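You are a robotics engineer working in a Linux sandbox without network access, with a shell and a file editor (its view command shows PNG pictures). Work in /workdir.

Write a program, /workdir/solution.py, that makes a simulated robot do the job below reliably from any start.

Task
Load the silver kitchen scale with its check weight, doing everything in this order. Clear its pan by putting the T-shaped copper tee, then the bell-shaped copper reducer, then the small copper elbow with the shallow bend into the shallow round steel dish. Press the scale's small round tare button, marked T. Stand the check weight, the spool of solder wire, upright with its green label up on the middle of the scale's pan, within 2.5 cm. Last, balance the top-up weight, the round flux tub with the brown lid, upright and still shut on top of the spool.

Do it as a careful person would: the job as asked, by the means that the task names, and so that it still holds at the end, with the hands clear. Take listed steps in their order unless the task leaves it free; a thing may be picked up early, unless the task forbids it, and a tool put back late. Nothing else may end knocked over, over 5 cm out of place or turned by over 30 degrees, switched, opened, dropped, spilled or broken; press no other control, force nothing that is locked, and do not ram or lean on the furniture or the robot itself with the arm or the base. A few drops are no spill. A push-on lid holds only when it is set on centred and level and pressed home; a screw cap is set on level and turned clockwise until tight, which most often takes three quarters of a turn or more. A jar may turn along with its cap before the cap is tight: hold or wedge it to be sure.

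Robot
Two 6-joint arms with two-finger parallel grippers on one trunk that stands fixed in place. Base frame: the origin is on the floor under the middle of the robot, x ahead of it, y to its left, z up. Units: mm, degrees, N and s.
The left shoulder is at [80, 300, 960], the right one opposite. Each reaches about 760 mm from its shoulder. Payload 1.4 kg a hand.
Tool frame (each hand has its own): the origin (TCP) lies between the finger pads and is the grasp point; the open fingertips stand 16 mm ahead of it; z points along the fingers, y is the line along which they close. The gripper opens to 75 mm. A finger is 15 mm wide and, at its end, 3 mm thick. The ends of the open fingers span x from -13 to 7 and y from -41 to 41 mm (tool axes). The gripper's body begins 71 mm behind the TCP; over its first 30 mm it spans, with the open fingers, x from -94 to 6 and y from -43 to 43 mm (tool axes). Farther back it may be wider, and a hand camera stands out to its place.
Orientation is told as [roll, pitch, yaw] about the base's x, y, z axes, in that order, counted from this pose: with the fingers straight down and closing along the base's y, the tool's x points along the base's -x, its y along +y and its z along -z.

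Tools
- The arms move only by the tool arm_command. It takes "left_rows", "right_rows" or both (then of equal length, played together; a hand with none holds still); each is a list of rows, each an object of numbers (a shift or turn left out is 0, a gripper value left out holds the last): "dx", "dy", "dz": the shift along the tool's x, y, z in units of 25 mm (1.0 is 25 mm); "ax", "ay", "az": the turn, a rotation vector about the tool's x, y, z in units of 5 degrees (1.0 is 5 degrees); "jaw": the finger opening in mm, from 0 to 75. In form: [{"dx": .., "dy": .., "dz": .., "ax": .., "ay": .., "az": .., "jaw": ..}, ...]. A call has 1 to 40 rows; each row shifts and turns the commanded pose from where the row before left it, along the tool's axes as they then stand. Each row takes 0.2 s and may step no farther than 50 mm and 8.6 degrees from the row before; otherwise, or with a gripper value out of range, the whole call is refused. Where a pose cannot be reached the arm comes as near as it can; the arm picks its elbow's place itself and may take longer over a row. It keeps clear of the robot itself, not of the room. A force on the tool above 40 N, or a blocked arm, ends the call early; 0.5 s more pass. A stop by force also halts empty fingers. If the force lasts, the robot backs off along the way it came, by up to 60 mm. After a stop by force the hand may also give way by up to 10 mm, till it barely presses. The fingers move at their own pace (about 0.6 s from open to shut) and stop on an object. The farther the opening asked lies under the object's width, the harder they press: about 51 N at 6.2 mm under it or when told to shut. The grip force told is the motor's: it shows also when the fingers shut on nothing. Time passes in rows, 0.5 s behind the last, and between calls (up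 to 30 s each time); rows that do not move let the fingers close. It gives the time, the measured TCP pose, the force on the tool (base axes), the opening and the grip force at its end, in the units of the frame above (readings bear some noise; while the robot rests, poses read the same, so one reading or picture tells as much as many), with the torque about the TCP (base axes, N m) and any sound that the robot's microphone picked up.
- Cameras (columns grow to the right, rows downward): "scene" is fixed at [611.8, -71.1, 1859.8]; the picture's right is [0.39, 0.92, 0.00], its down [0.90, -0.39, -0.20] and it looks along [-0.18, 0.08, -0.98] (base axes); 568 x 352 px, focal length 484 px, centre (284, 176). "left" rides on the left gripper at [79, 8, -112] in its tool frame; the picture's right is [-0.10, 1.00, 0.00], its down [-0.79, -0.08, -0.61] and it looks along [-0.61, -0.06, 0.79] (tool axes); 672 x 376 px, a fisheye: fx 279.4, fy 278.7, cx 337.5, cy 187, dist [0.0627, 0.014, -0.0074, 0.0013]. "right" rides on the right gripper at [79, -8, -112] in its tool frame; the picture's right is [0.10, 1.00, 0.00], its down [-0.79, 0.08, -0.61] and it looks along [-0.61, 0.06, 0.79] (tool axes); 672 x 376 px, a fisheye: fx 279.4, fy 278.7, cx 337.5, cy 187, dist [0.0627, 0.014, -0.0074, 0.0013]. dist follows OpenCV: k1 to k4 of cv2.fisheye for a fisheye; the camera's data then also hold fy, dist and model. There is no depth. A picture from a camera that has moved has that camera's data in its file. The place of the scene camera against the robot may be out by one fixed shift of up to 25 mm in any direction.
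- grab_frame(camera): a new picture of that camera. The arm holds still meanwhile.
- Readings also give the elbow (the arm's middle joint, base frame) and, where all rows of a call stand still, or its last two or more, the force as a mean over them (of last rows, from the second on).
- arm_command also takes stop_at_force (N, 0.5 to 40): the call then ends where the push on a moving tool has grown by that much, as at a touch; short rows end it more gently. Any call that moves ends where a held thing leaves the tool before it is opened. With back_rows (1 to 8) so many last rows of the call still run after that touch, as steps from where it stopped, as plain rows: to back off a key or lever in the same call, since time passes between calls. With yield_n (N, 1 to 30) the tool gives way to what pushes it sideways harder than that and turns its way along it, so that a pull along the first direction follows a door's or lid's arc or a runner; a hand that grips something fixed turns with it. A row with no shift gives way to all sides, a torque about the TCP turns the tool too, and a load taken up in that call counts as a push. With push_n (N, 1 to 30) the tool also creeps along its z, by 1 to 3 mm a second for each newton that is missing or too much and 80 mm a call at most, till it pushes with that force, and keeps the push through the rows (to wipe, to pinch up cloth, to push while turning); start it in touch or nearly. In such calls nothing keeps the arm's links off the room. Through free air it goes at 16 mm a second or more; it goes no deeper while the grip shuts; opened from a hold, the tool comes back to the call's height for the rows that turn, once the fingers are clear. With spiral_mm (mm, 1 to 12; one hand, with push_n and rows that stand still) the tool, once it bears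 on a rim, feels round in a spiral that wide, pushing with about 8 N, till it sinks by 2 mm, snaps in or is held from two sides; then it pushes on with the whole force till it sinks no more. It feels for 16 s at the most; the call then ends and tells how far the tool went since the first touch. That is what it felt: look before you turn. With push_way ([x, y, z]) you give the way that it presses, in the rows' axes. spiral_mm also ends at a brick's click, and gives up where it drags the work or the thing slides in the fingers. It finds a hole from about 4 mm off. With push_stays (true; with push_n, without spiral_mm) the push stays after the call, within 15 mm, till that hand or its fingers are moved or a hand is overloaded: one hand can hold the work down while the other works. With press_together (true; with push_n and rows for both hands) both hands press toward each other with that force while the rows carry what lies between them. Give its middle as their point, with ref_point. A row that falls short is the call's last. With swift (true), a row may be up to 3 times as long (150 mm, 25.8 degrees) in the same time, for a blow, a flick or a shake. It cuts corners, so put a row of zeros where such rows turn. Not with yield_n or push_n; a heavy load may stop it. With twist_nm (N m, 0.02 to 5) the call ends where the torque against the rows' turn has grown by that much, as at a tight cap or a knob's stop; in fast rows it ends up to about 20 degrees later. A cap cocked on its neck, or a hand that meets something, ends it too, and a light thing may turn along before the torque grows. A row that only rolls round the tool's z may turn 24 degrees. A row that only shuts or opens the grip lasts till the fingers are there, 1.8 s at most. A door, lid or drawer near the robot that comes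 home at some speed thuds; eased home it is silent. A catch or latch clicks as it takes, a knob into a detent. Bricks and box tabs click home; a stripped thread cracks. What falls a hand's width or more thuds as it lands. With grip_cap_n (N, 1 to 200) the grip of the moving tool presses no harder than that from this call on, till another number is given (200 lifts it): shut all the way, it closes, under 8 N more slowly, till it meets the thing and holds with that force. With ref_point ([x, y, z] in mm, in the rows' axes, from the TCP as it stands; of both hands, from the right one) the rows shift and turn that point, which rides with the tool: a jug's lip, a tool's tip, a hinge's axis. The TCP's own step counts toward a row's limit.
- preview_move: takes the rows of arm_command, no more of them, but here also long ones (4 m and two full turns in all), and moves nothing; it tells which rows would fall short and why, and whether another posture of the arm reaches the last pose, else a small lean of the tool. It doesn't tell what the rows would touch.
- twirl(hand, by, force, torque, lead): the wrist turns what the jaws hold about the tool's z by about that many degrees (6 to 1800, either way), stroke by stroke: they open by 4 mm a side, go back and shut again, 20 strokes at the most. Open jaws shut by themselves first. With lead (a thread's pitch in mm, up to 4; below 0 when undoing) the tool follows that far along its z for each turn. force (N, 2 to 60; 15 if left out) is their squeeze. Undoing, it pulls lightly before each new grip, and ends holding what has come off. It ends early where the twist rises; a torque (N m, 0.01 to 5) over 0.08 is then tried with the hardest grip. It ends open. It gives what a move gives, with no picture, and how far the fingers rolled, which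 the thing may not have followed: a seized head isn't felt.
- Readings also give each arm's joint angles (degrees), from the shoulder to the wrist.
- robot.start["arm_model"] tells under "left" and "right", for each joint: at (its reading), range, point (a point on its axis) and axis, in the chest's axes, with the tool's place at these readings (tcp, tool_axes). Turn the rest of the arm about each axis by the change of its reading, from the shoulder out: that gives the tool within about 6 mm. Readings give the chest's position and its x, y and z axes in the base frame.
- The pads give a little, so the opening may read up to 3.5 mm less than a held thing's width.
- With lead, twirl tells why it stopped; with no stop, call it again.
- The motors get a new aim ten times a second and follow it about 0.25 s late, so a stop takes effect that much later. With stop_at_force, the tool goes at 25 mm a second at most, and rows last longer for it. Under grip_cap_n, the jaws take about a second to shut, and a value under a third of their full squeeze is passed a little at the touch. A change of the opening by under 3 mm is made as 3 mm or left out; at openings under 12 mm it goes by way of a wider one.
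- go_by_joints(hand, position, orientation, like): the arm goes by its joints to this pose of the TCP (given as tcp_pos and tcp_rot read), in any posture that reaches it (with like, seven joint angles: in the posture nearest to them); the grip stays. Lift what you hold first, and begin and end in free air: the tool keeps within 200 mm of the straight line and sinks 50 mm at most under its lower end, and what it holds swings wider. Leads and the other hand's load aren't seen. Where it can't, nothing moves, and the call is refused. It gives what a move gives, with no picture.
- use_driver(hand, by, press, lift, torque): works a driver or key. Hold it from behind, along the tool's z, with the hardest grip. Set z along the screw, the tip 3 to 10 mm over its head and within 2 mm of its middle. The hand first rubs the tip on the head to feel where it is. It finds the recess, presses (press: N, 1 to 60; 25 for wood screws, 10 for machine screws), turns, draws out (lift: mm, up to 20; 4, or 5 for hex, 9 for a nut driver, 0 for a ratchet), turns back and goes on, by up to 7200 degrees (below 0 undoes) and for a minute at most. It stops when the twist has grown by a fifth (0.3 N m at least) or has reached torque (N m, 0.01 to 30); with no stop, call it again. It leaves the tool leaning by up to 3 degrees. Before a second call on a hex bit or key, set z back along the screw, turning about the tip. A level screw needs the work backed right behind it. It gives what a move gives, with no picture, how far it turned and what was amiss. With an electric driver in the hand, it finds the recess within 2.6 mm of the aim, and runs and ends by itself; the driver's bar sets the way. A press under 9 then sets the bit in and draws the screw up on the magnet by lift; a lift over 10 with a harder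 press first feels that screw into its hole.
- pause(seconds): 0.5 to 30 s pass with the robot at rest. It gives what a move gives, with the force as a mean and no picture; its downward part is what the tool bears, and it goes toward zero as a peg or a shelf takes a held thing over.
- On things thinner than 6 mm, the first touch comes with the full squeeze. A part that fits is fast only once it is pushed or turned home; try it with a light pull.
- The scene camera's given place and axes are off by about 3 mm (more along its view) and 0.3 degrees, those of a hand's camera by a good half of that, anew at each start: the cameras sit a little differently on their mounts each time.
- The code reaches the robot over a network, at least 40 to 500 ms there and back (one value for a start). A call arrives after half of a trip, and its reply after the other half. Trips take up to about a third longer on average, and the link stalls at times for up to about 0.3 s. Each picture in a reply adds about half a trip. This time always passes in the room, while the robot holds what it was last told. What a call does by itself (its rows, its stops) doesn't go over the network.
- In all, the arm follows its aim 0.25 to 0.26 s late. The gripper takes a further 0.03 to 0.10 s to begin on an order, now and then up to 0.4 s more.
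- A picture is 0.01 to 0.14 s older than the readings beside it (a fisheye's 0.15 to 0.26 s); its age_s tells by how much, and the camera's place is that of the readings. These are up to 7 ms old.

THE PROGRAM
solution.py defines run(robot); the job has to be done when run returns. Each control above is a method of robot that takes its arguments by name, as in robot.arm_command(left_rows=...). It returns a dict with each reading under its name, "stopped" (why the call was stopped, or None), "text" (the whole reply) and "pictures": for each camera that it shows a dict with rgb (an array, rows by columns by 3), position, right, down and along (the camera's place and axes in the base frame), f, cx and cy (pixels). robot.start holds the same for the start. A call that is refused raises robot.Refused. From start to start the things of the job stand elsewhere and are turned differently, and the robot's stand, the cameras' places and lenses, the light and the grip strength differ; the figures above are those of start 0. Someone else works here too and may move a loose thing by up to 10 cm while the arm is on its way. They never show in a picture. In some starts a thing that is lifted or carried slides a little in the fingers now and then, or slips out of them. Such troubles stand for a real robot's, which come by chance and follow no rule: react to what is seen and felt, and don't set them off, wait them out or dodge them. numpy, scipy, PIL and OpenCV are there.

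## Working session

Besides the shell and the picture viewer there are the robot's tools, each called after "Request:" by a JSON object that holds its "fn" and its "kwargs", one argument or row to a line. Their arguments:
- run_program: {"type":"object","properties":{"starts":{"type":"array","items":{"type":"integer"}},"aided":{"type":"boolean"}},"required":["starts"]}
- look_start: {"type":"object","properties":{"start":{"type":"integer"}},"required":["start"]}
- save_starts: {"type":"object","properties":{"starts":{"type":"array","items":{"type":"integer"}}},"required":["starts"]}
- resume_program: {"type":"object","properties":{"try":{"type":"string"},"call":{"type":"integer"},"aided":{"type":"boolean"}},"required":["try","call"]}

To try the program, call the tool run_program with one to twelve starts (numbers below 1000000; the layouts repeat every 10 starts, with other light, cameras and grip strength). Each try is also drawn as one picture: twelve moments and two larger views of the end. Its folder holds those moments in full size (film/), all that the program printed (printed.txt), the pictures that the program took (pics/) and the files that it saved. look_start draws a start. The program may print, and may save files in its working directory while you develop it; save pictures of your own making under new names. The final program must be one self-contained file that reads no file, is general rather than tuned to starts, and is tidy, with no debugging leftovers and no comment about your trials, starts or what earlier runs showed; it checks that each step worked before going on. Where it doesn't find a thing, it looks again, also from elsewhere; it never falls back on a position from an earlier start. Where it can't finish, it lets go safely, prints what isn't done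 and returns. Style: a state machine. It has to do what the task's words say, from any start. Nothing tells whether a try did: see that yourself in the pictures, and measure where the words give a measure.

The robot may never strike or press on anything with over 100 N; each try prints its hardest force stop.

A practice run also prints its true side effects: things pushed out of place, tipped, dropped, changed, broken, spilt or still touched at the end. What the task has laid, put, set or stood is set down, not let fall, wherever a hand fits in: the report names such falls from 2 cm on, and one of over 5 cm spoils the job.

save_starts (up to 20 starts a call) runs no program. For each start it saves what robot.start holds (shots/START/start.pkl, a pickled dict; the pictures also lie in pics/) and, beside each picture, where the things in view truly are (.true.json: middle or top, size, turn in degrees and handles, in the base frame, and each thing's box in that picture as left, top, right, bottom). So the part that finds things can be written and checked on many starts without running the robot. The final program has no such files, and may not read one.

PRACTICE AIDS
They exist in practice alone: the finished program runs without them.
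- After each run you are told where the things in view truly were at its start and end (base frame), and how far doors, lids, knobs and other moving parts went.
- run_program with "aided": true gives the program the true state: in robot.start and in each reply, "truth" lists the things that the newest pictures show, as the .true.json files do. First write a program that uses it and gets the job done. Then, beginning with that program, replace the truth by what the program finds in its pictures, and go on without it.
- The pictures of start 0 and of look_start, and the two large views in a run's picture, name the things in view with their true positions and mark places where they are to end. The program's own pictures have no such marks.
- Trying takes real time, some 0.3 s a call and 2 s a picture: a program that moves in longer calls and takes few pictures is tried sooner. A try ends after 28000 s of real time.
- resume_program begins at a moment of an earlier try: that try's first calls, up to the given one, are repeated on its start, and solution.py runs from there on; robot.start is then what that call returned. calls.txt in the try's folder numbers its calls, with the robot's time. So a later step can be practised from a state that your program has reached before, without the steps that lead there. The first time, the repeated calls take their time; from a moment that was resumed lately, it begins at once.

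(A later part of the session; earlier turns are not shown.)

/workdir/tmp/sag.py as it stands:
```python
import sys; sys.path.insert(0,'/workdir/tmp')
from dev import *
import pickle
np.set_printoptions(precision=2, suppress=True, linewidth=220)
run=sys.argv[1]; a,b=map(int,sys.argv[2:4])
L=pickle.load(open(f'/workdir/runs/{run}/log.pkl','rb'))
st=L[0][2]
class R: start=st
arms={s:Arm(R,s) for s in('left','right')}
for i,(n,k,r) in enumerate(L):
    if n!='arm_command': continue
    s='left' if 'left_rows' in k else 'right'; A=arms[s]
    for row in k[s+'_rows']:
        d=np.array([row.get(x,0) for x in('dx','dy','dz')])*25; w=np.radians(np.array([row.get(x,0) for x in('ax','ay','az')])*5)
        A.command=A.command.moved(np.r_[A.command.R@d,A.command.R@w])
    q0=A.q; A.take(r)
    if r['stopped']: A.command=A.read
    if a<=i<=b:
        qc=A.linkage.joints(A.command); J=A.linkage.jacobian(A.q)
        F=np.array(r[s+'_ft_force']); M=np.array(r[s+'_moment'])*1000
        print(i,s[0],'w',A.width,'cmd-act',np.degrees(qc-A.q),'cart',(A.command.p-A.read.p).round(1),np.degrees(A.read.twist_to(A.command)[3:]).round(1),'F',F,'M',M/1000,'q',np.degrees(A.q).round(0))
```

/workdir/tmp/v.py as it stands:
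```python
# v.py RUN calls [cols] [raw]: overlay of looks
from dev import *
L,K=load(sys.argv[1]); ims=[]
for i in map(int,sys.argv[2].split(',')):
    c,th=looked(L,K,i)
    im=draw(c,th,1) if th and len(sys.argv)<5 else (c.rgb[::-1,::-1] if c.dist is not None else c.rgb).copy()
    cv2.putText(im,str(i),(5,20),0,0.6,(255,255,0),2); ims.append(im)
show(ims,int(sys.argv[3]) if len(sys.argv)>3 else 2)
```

```bash
cd /workdir; python3 - <<'E'
s=open('tmp/sag.py').read()
s=s.replace("    if n!='arm_command': continue","    if n=='go_by_joints': arms[k['hand']].command=arms[k['hand']].read\n    if n!='arm_command': continue").replace("    if r['stopped']: A.command=A.read\n","").rstrip()+"\n    if r['stopped']: A.command=A.read\n"
s=s.replace("print(i,s[0],","print(i,len(k[s+'_rows']),s[0],'STOP' if r['stopped'] else '',")
open('tmp/sag.py','w').write(s)
E
python3 tmp/sag.py 014_start5 80 160 | grep "w 5[56]" | cut -c1-200;  python3 tmp/sag.py 014_start0 80 99 | grep "w 5[56]" | cut -c1-200;  python3 tmp/sag.py 014_start3 70 99 | grep "w 5[56]" | cut -c1-200; python3 tmp/v.py 014_start0 145,147,151,155 2
```

```text
82 8 l  w 56.0 cmd-act [-0.08  0.75 -0.5   0.56  0.02  0.04] cart [-0.8 -0.4 -6.3] [ 0.6  0.5 -0.1] F [-1.5  1.9  0.9] M [-0.03  0.06 -0.03] q [-51.  50.  48.  23.   1.   4.]
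83 9 l STOP w 56.0 cmd-act [-0.14 -4.66 -2.08 -8.08 -0.02  0.08] cart [ 14.6 -20.4  94.5] [-11.5  -9.4  -0.2] F [ 0.  -0.6 -2.1] M [-0.14 -0.1   0.02] q [-51.  50.  43.  33.   1.   4.]
85 8 l  w 56.0 cmd-act [-0.11 -3.17 -0.79 -5.48  0.36 -0.28] cart [  7.3 -13.1  60.6] [-7.6 -5.6 -0.3] F [ 5.2 -5.5 -4.7] M [ 0.04  0.04 -0.02] q [-51.  49.  46.  25.   1.   4.]
86 7 l  w 56.0 cmd-act [ 0.13 -1.03 -1.13 -4.89  0.03 -0.28] cart [ 11.  -11.8  37. ] [-5.6 -4.2  0.2] F [ 1.  -0.2 -2. ] M [ 0.03  0.02 -0.01] q [-51.  49.  49.  22.   1.   4.]
87 6 l  w 56.0 cmd-act [-0.03  0.88  0.48 -0.52 -0.09  0.16] cart [ -0.4   0.6 -11.8] [ 0.8  0.4 -0. ] F [-0.2 -0.1  1.6] M [0.2  0.17 0.02] q [-51.  50.  49.  22.   1.   4.]
99 8 l  w 56.0 cmd-act [ 0.19  0.79 -0.54  0.19  0.48 -0.17] cart [ 1.1 -0.3 -5.3] [ 0.1  0.6 -0.1] F [-5.1  6.9 -0.3] M [-0.1 -0.1  0. ] q [-51.  49.  49.  23.   1.   4.]
100 9 l STOP w 56.0 cmd-act [ 0.07 -4.48 -2.61 -8.28  0.08  0.02] cart [ 17.6 -21.   96.9] [-12.   -9.6  -0. ] F [ 0.5 -1.  -2.6] M [-0.04 -0.03 -0.01] q [-51.  50.  44.  33.   1.   4.]
102 8 l  w 56.0 cmd-act [-0.   -2.45 -0.52 -5.62 -0.02 -0.25] cart [  9.4 -11.9  50.9] [-6.8 -5.2  0.1] F [ 2.4 -3.4 -3.5] M [0.04 0.02 0.02] q [-51.  49.  46.  25.   1.   4.]
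103 6 l  w 56.0 cmd-act [ 0.04 -1.25 -0.91 -4.98  0.29 -0.24] cart [  9.4 -12.5  38.1] [-5.8 -4.2 -0.1] F [ 0.9 -1.1 -1. ] M [0.15 0.06 0.04] q [-51.  50.  49.  22.   1.   4.]
104 6 l  w 56.0 cmd-act [ 0.11  0.77  0.82 -1.13  0.08  0.15] cart [  0.8   0.8 -11.2] [ 0.4  0.2 -0. ] F [ 0.2 -0.2  2.4] M [0.21 0.16 0.  ] q [-51.  50.  49.  22.   1.   4.]
116 8 l  w 56.0 cmd-act [-0.18  0.84 -0.39  0.01 -0.18  0.25] cart [-0.5 -1.5 -6.4] [ 0.5  0.  -0.2] F [-2.3  2.5  0.6] M [-0.16 -0.03 -0.03] q [-52.  50.  47.  23.   1.   4.]
117 9 l STOP w 56.0 cmd-act [-0.03 -3.94 -3.27 -8.17 -0.05  0.06] cart [ 18.2 -23.   95.3] [-12.   -9.6  -0. ] F [ 0.7  0.1 -1.8] M [-0.09 -0.06  0.  ] q [-51.  50.  43.  35.   1.   4.]
119 8 l  w 56.0 cmd-act [-0.29 -1.39  0.04 -5.79 -0.2  -0.26] cart [  6.6 -13.2  35.1] [-5.7 -4.3  0. ] F [ 0.8  1.6 -2.2] M [ 0.05 -0.04 -0.02] q [-52.  50.  43.  27.   1.   4.]
120 7 l  w 56.0 cmd-act [-0.21 -1.24 -0.99 -3.93 -0.09 -0.17] cart [  6.4 -11.8  35.2] [-4.9 -3.7 -0.1] F [-2.4  3.2 -3.6] M [-0.06 -0.05 -0.04] q [-52.  51.  47.  22.   1.   4.]
121 6 l  w 56.0 cmd-act [-0.03  0.98  0.17  0.01  0.01  0.1 ] cart [ -1.    0.7 -12.3] [ 1.   0.7 -0.1] F [-0.4  0.1  1.5] M [ 0.12  0.04 -0.03] q [-52.  51.  47.  21.   1.   4.]
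133 8 l  w 56.0 cmd-act [ 0.02  0.7  -0.08 -0.   -0.29  0.27] cart [ 1.   0.9 -7.3] [0.7 0.1 0.1] F [-1.2  1.6  1.1] M [0.01 0.16 0.  ] q [-52.  52.  44.  25.   1.   4.]
134 9 l STOP w 56.0 cmd-act [ 0.01 -4.57 -1.63 -9.   -0.09  0.21] cart [ 16.4 -19.9  93.8] [-11.8  -9.6  -0. ] F [ 1.4 -1.2 -2.3] M [-0.09 -0.01  0.01] q [-52.  53.  37.  36.   1.   4.]
136 7 l  w 56.0 cmd-act [ 0.18 -3.59 -0.63 -5.36  0.37 -0.16] cart [  9.3 -10.2  64.4] [-7.7 -5.7 -0.1] F [ 10.2 -13.3  -2.9] M [ 0.09  0.06 -0.08] q [-52.  52.  41.  27.   1.   4.]
137 6 l  w 56.0 cmd-act [ 0.1  -1.6  -0.36 -5.13  0.2  -0.21] cart [  9.2 -10.8  38.5] [-5.7 -4.2  0. ] F [ 2.5 -2.5 -0.4] M [0.11 0.02 0.03] q [-51.  52.  44.  24.   1.   4.]
138 6 l  w 56.0 cmd-act [ 0.05  0.92  0.45 -0.46 -0.12  0.2 ] cart [  0.4   1.2 -12.3] [0.9 0.4 0.1] F [-0.2  0.   1.3] M [0.22 0.17 0.01] q [-52.  52.  44.  23.   1.   4.]
150 8 l  w 56.0 cmd-act [ 0.09  0.88 -0.69  0.42 -0.29  0.05] cart [ 1.9  0.7 -6. ] [0.6 0.2 0.3] F [-2.3  1.9  0. ] M [ 0.04 -0.06  0.01] q [-52.  53.  43.  25.   1.   4.]
151 9 l  w 56.0 cmd-act [ 0.06 -3.37 -0.66 -4.98  0.17 -0.14] cart [ 7.  -8.7 60.9] [-7.2 -5.4 -0. ] F [-1.3  1.1 -6.9] M [-0.08 -0.07  0.01] q [-52.  52.  36.  32.   1.   4.]
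153 19 l  w 56.0 cmd-act [ 0.19 -2.64 -0.79 -5.43  0.87  0.53] cart [12.4 -6.7 49.5] [-4.  -8.1 -0.8] F [ 7.7 -5.  -5.3] M [0.05 0.1  0.1 ] q [-27.  21.  91.   6.  17.  17.]
155 7 l  w 56.0 cmd-act [-0.02 -0.74 -0.45 -5.49  0.8   0.31] cart [11.6 -8.6 29.5] [-3.2 -6.  -0.9] F [-0.5  0.3 -1.7] M [0.07 0.18 0.06] q [-28.  22.  92.   3.  17.  17.]
157 6 l  w 56.0 cmd-act [ 0.06  0.99  0.48 -1.07  0.05  0.21] cart [ 0.6  0.3 -8.9] [ 0.3  0.2 -0.1] F [-1.7  0.4  2.6] M [0.15 0.24 0.03] q [-28.  23.  93.   2.  17.  17.]
83 8 r  w 56.0 cmd-act [-0.25  0.61 -0.32 -0.72 -0.42 -0.29] cart [ 3.7 -0.8 -1.8] [ 0.2 -0.4  0.2] F [-5.  -0.6 -0.7] M [-0.01 -0.15 -0.02] q [ 9. 32. 72. 33.  3.  6.]
84 8 r  w 56.0 cmd-act [-0.01 -2.34 -2.44 -2.59  0.33  0.06] cart [17.9  1.9 44.7] [ 1.  -7.3 -0.3] F [ 0.3  1.2 -6.3] M [-0.01 -0.05  0.03] q [ 9. 30. 68. 39.  3.  6.]
86 18 r  w 56.0 cmd-act [ 0.11 -0.08 -3.73 -1.94 -0.34 -0.55] cart [13.9 10.2 30.6] [ 2.8 -5.1  0.7] F [-8.  -5.7 -6.8] M [ 0.07 -0.01 -0.03] q [30. 52. 30. 56. -4.  0.]
88 7 r  w 56.0 cmd-act [ 0.11 -2.84 -0.34 -4.49  0.18 -0.6 ] cart [14.2  8.7 43.1] [ 3.5 -6.9  0.4] F [ 6.6  3.5 -2.7] M [0.   0.15 0.04] q [31. 52. 34. 52. -3. -0.]
91 6 r  w 56.0 cmd-act [ 0.14 -0.5  -0.32 -0.65  0.19 -0.07] cart [2.6 2.6 8.7] [ 0.6 -1.4  0.1] F [-1.5 -1.9 -2.5] M [ 0.1  -0.14 -0.02] q [31. 51. 36. 51. -3. -0.]
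85 8 l  w 56.2 cmd-act [-0.25  0.52 -0.1  -0.75  0.08 -0.21] cart [-0.4 -3.9 -2.8] [-0.4 -0.1 -0.2] F [-4.8  6.3  0.3] M [-0.08 -0.18 -0.07] q [-46.  45.  52.  37.   0.   1.]
86 8 l  w 56.2 cmd-act [-0.09 -3.11 -1.44 -3.74  0.16 -0.03] cart [ 10.  -12.5  52.1] [-6.1 -5.7 -0.2] F [-1.3  0.6 -6.7] M [0.02 0.02 0.03] q [-46.  44.  45.  45.  -0.   1.]
88 17 l  w 56.2 cmd-act [ 0.19 -2.61 -0.82 -4.73  0.19  0.13] cart [16.3 -6.6 42.5] [-3.6 -7.3 -0. ] F [ 5.  -1.4 -4.8] M [0.02 0.04 0.01] q [-26.  20.  86.  24.  -0.   1.]
90 6 l  w 56.2 cmd-act [-0.12 -0.95 -0.74 -4.89 -0.28  0.06] cart [16.7 -8.5 27.6] [-2.7 -6.   0.1] F [ 0.4 -0.2 -1.7] M [ 0.03  0.09 -0.01] q [-26.  20.  89.  21.  -1.   0.]
92 5 l  w 56.2 cmd-act [-0.12  0.45 -0.01 -0.17 -0.17  0.  ] cart [ 0.1 -0.7 -3.2] [0.2 0.2 0. ] F [ 1.4 -1.3  1.9] M [0.12 0.24 0.01] q [-26.  21.  89.  20.  -1.   0.]
```

View /workdir/tmp/z.png

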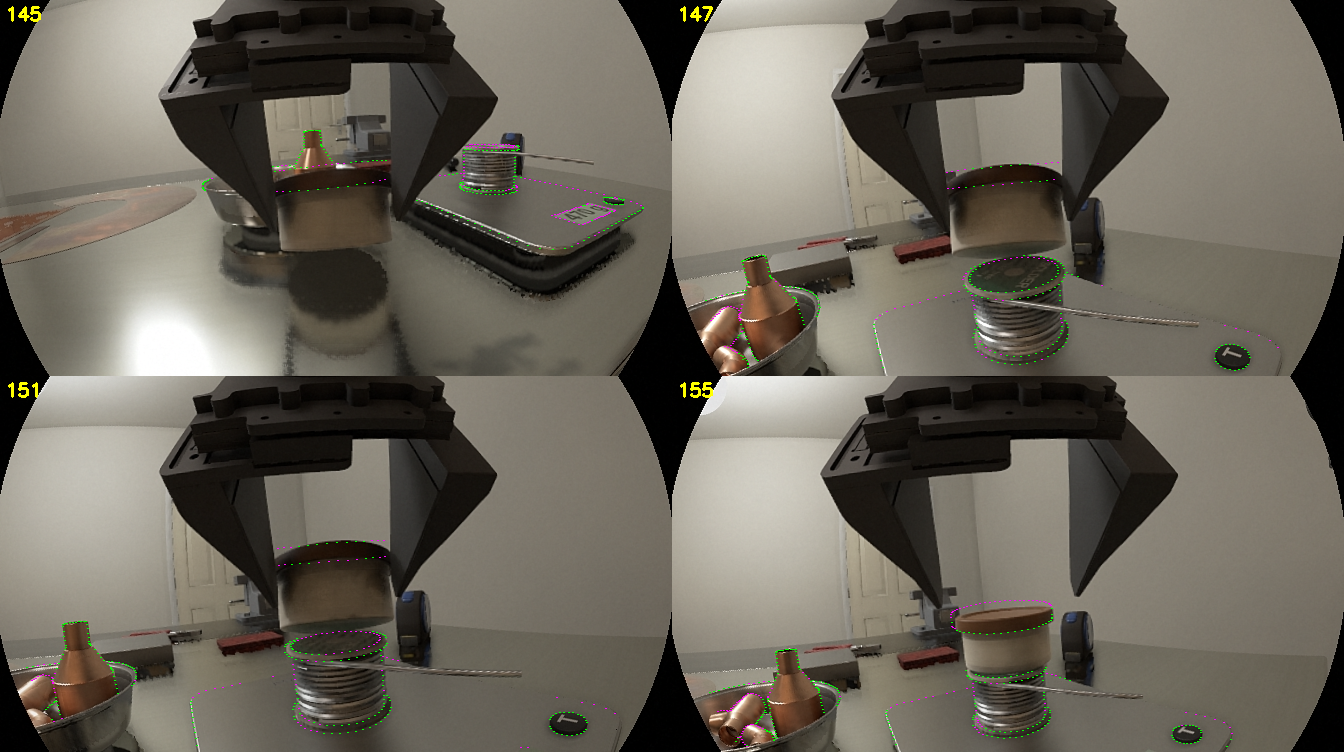

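```bash
cd /workdir; ls; wc -l src/*.py; cat build.sh
```

```text
__pycache__
build.sh
cam0.py
ex1.py
ex2.py
lib0.py
pics
runs
shots
solution.py
src
src_old
start0
tmp
versions
  148 src/a_geom.py
  155 src/b_things.py
  120 src/c_fit.py
   70 src/d_hand.py
  170 src/e_scene.py
  249 src/f_arm.py
  204 src/g_plan.py
  319 src/h_job.py
 1435 total
#!/bin/bash
# usage: build.sh [experiment tail]  (dev build with logging)
cd /workdir; cat src/[a-z]_*.py "$@" tmp/logwrap.py > solution.py; python3 -m py_compile solution.py
```

```bash
cd /workdir; cat src/h_job.py
```

```text
SURVEY_ORDER = ["scale", "dish", "spool", "tub", "reducer", "tee", "elbow"]
STEPS = {"tee": "put the tee into the dish", "reducer": "put the reducer into the dish",
         "elbow": "put the elbow into the dish", "tare": "press the tare button",
         "spool": "stand the spool on the middle of the pan", "tub": "balance the tub on the spool"}
DESTINATION = {"tee": "dish", "reducer": "dish", "elbow": "dish", "spool": "scale", "tub": "spool"}
SQUEEZE = {"tee": 30, "reducer": 30, "elbow": 30, "spool": 200, "tub": 200}
WEIGHT = {"tee": 0.6, "reducer": 0.8, "elbow": 0.2, "spool": 4.6, "tub": 1.7}
PRESS_FORCE = 5.0
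LEAST_CHORD = 70.5
MOST_TRIES = 6
AT_REST, IN_QUESTION, IN_HAND = (1, 0, 0, 1), (3, 0, 0, 5), (5, 5, 8, 8)


class Job:
    """The state machine: each state is a method that gives the next one."""

    def __init__(self, robot):
        self.robot, self.bench = robot, Bench()
        self.arms = [Arm(robot, side) for side in ("left", "right")]
        self.arm = self.step = self.grasp = self.held = self.origin = self.target = None
        self.missing, self.tared, self.tries = list(SURVEY_ORDER), False, Counter()

    def run(self):
        state = self.clear_view
        while state:
            try:
                state = state()
            except (Trouble, self.robot.Refused) as trouble:
                print(f"Trouble in {state.__name__} ({self.step}): {trouble}")
                self.tries["trouble"] += 1
                state = self.recover if self.tries["trouble"] < 4 * MOST_TRIES else self.report()

    # Seeing

    def scene(self):
        return Camera(self.robot.grab_frame(camera="scene")["pictures"]["scene"])

    def look(self, *in_question):
        """Refine the hand's pose, the things and the load by the hand's camera.

        Gives the picture and, by name, how well each thing that should be in sight fits it.
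        """
        things = self.bench.but()
        slack = [IN_QUESTION if thing.name in in_question else AT_REST for thing in things]
        if self.held:
            things, slack = things + [self.held.at(self.arm.pose @ self.held)], slack + [IN_HAND]
        camera, fitted = self.arm.look(things, slack)
        match, share = Outline(camera, fitted).agreement(camera, len(fitted))
        for thing, fits in zip(fitted, match > 0.2):
            if self.held and thing.name == self.held.name:
                self.held = thing.at(self.arm.pose.inverse() @ thing) if fits else self.held
            elif fits:
                self.bench.things[thing.name] = thing
        return camera, {thing.name: m for thing, m, s in zip(fitted, match, share) if s > 0.15}

    def confirm(self, name):
        """Look at a thing, and search round about if it isn't where it was."""
        for _ in range(2):
            camera, matches = self.look(name)
            if matches.get(name, 1) > CONVINCING[name] + 0.1:
                return
            others = self.bench.but(name)
            carried = [self.held.at(self.arm.pose @ self.held)] if self.held else []
            score, thing = max((self.bench.seek(view, name, *self.bench.zone(name), others + carried)
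                                for view in (camera, self.scene())), key=lambda result: result[0])
            if score < CONVINCING[name]:
                break
            if apart(thing.middle(), self.bench[name].middle()) < 8:
                return
            print(f"The {name} has been moved.")
            self.bench.put(thing)
        raise Trouble(f"lost sight of the {name}")

    def done(self, step):
        if step == "tare":
            return self.tared
        if step not in self.bench.things or DESTINATION[step] not in self.bench.things or step in self.missing:
            return False
        middle = self.bench[step].middle()
        return self.bench.in_dish(middle) if step in FITTINGS else apart(middle, spots_for(self.bench, step)[0][0]) < 16

    # Moving

    def travel(self, goal, margin=18, speed=130):
        obstacles = Obstacles(self.bench.but(), self.bench["scale"].p[2])
        opening = self.arm.width if self.held else max(self.arm.width, self.arm.jaw)
        self.arm.go(*route(self.arm, goal, hand_balls(opening, self.held), obstacles, margin), speed=speed)

    def park(self, arm):
        """Take a hand up and aside, out of the scene camera's view of the work."""
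        azimuth = np.sign(arm.linkage.base[1]) * (30 + 8 * min(self.tries["search"], 3))
        goal = Pose(arm.linkage.base + 250 * yawed(azimuth)[:, 0] + 90 * UP, tool_axes(azimuth, 15))
        if np.linalg.norm(goal.p - arm.pose.p) < 25:
            return
        arm.jaw = FULL_OPENING / 2
        if arm is self.arm:
            self.travel(goal, margin=30, speed=170)
        else:
            arm.go(arm.pose.shifted(UP * shortfall(arm.pose.p[2], goal.p[2] - 70)), goal, speed=170)

    def lookout(self, point):
        """Bring the hand to a safe height, from where its camera sees round a point, and look."""
        azimuth = self.arm.bearing(point)
        out = np.clip(apart(point, self.arm.linkage.base) - 190, 240, 380)
        place = np.r_[self.arm.linkage.base[:2], self.bench["scale"].p[2] + 145] + out * yawed(azimuth)[:, 0]
        self.arm.go(Pose(place, tool_axes(azimuth, 20)), speed=170)
        return self.look()[0]

    def find_hand(self):
        """Before an arm comes near anything, learn from a lookout where its hand truly is."""
        if not self.arm.error.sights:
            self.lookout(self.bench["scale"].p)
        if not self.arm.error.sights:
            raise Trouble("the hand's camera does not find the things")

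    @staticmethod
    def backed_off(pose, way):
        return pose.shifted(way * (0.25 * UP - pose.R[:, 2]))

    @staticmethod
    def level_back(pose, way):
        return pose.shifted(-way * yawed(heading(pose.R[:, 2]))[:, 0])

    def check_load(self):
        if self.arm.width < self.grasp.width - 12:
            raise Trouble(f"the {self.step} is not in the fingers")

    # States

    def clear_view(self):
        for arm in self.arms:
            self.park(arm)
        self.arm = None
        return self.survey

    def survey(self):
        stacked = self.step == "tub" and self.done("tub")
        names = [name for name in SURVEY_ORDER if not (stacked and name == "spool")]
        self.missing = self.bench.survey(self.scene(), names)
        return self.choose_step

    def choose_step(self):
        self.step = next((step for step in STEPS if not self.done(step)), None)
        if self.step is None:
            return self.report
        if {"scale", self.step, DESTINATION.get(self.step)} & set(self.missing):
            return self.search
        self.tries[self.step] += 1
        if self.tries[self.step] > MOST_TRIES:
            return self.report
        return self.aim if self.step == "tare" else self.approach

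    def search(self):
        """Look for what the scene camera didn't show from the hands' cameras, then from it once more."""
        print("Not seen:", ", ".join(self.missing))
        self.tries["search"] += 1
        if self.tries["search"] > MOST_TRIES:
            return self.report
        for self.arm in self.arms if "scale" not in self.missing else []:
            self.find_hand()
            camera = self.lookout(self.bench.zone(self.missing[0])[0])
            self.missing = self.bench.survey(camera, self.missing)
            self.park(self.arm)
            if not self.missing:
                return self.choose_step
        return self.clear_view

    def approach(self):
        """Close in on the thing in stages, with a look and a new plan at each."""
        self.arm, self.grasp = plan_transfer(self.arms, self.bench, self.bench[self.step])
        self.find_hand()
        for way, margin in ((65, 25), (24, 8)):
            for _ in range(3):
                self.arm.jaw, before = self.grasp.opening, self.grasp.pose
                self.travel(self.backed_off(before, way), margin, speed=2 * way)
                self.confirm(self.step)
                self.grasp = plan_transfer([self.arm], self.bench, self.bench[self.step], before)[1]
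                if stride(before.twist_to(self.grasp.pose)) < way / 2:
                    break
        return self.take

    def take(self):
        """Bring the fingers round the thing, check that they are there, and shut them.

        The tub's lid is wider than the jaws: they come at it level, till it lies against both, and pinch it there.
        """
        arm, name = self.arm, self.step
        relative = self.bench[name].inverse() @ self.grasp.pose
        leeway = vec(5, 5, 4) if name in ("reducer", "spool") else vec(3.5, 4, 3)
        for _ in range(5):
            goal = self.bench[name] @ relative
            arm.go(*[self.level_back(goal, 9)] * (name == "tub"), goal, speed=25)
            if self.look(name)[1].get(name, 1) < CONVINCING[name] - 0.1:
                raise Trouble(f"the {name} is not between the fingers")
            goal = self.bench[name] @ relative
            if np.all(np.abs((goal.p - arm.pose.p) @ yawed(heading(goal.R[:, 2]))) < leeway):
                arm.grip(0, SQUEEZE[name])
                if name != "tub" or not 50 < arm.width < LEAST_CHORD:
                    break
                relative = self.bench[name].inverse() @ self.level_back(goal, -3)
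                arm.grip(self.grasp.opening)
            arm.go(self.backed_off(goal, 16), speed=40)
        else:
            raise Trouble("the hand does not come to its place")
        if abs(arm.width - self.grasp.width) > 7:
            raise Trouble(f"the fingers shut to {arm.width:.0f} mm instead of {self.grasp.width}")
        self.origin, self.held = self.bench.things.pop(name), self.grasp.held
        return self.lift

    def lift(self):
        """Raise the load straight up, and see that the soft arm has really got there."""
        goal = self.arm.pose.shifted(UP * (34 if self.step == "spool" else 24))
        self.arm.bear(WEIGHT[self.step], self.held.middle())
        for _ in range(3):
            self.arm.go(goal, speed=35)
            self.check_load()
            if goal.p[2] - self.arm.pose.p[2] < 6:
                self.look()
                return self.carry
        raise Trouble(f"the {self.step} does not come up")

    def plan_place(self):
        self.target = placing(self.arm, self.bench, self.held, self.origin, self.arm.width, self.target)[1]
        if self.target is None:
            raise Trouble(f"no way to set the {self.step} down with this grip")
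        return self.target.shifted(UP * (34 if self.step in FITTINGS else 14))

    def carry(self):
        """Bring the load to just above its place, as a look from there confirms it."""
        self.target = None
        above = self.plan_place()
        for _ in range(4):
            self.travel(above, margin=12, speed=80)
            self.check_load()
            self.confirm(DESTINATION[self.step])
            above = self.plan_place()
            if apart(above.p, self.arm.pose.p) < 9 and stride(above.twist_to(self.arm.pose)) < 25:
                return self.set_down
        raise Trouble(f"the {self.step} does not come over its place")

    def set_down(self):
        self.arm.go(self.target.shifted(UP * 10), self.target.shifted(-UP * 2), speed=25, touching=True)
        self.check_load()
        self.confirm(DESTINATION[self.step])
        load = self.held.at(self.arm.pose @ self.held)
        spots = spots_for(self.bench, self.step)[0]
        if apart(spots, load.middle()).min() > 9:
            self.arm.go(self.arm.pose.shifted(UP * 16), speed=35)
            self.tries[self.step] += 1
            if self.tries[self.step] > MOST_TRIES:
                raise Trouble(f"the {self.step} keeps missing its place")
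            return self.carry
        gap = load.foot() - spots[0, 2]
        self.arm.bear(0)
        self.arm.go(self.arm.pose.shifted(-UP * np.clip(gap + 2, 2, 12)), speed=8, touching=True)
        return self.let_go

    def let_go(self):
        load = self.held.at(self.arm.pose @ self.held)
        load.p[2] += self.bench.level_under(load.middle(), self.step) - load.foot()
        self.bench.things[self.step], self.held = load, None
        self.arm.grip(release_opening(self.arm.width))
        clear = self.level_back(self.arm.pose, 12 * (self.step == "tub"))
        self.arm.go(clear, self.backed_off(clear, 40), speed=45)
        self.look(self.step)
        return self.clear_view

    def aim(self):
        self.arm, self.target = plan_press(self.arms, self.bench)
        self.find_hand()
        self.arm.jaw = 0
        for height in (50, 14):
            self.travel(self.target.shifted(UP * height), margin=height / 2, speed=2.5 * height)
            self.confirm("scale")
            self.target = plan_press([self.arm], self.bench)[1]
        return self.press

    def press(self):
        """Rest the fingertips on the button and push, harder on a later try, till it clicks."""
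        self.arm.go(self.target, speed=15, touching=True)
        self.tared = self.arm.heard("click")
        self.look("scale")
        tips = self.arm.pose.point(FINGERTIP)
        if not self.tared and apart(tips, self.bench["scale"].point(BUTTON)) < 5:
            self.arm.push(-UP * (PRESS_FORCE + 2 * self.tries["tare"]))
            self.tared = self.arm.heard("click")
        self.arm.go(self.backed_off(self.arm.pose, 40), speed=45)
        return self.clear_view

    def recover(self):
        """Set down what the hand still holds, open it, and draw back."""
        arm, load = self.arm, self.held
        if load and arm.width > self.grasp.width - 12 and self.tries["putting back"] < 2:
            self.tries["putting back"] += 1
            home = self.origin @ load.inverse()
            self.travel(home.shifted(UP * 14), margin=12, speed=80)
            arm.go(home, speed=25, touching=True)
            arm.bear(0)
            arm.go(arm.pose.shifted(-UP * 4), speed=8, touching=True)
            self.tries["putting back"] = 0
            return self.let_go
        if load:
            self.bench.things[self.step], self.held = load.at(arm.pose @ load), None
            arm.bear(0)
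        if arm and self.grasp and self.step != "tare":
            arm.grip(max(self.grasp.opening, arm.jaw))
        if arm:
            arm.go(self.backed_off(arm.pose, 40), speed=45)
        return self.clear_view

    def report(self):
        undone = [words for step, words in STEPS.items() if not self.done(step)]
        print("Not done: " + "; ".join(undone) if undone else "The job is done.")


def run(robot):
    Job(robot).run()
```

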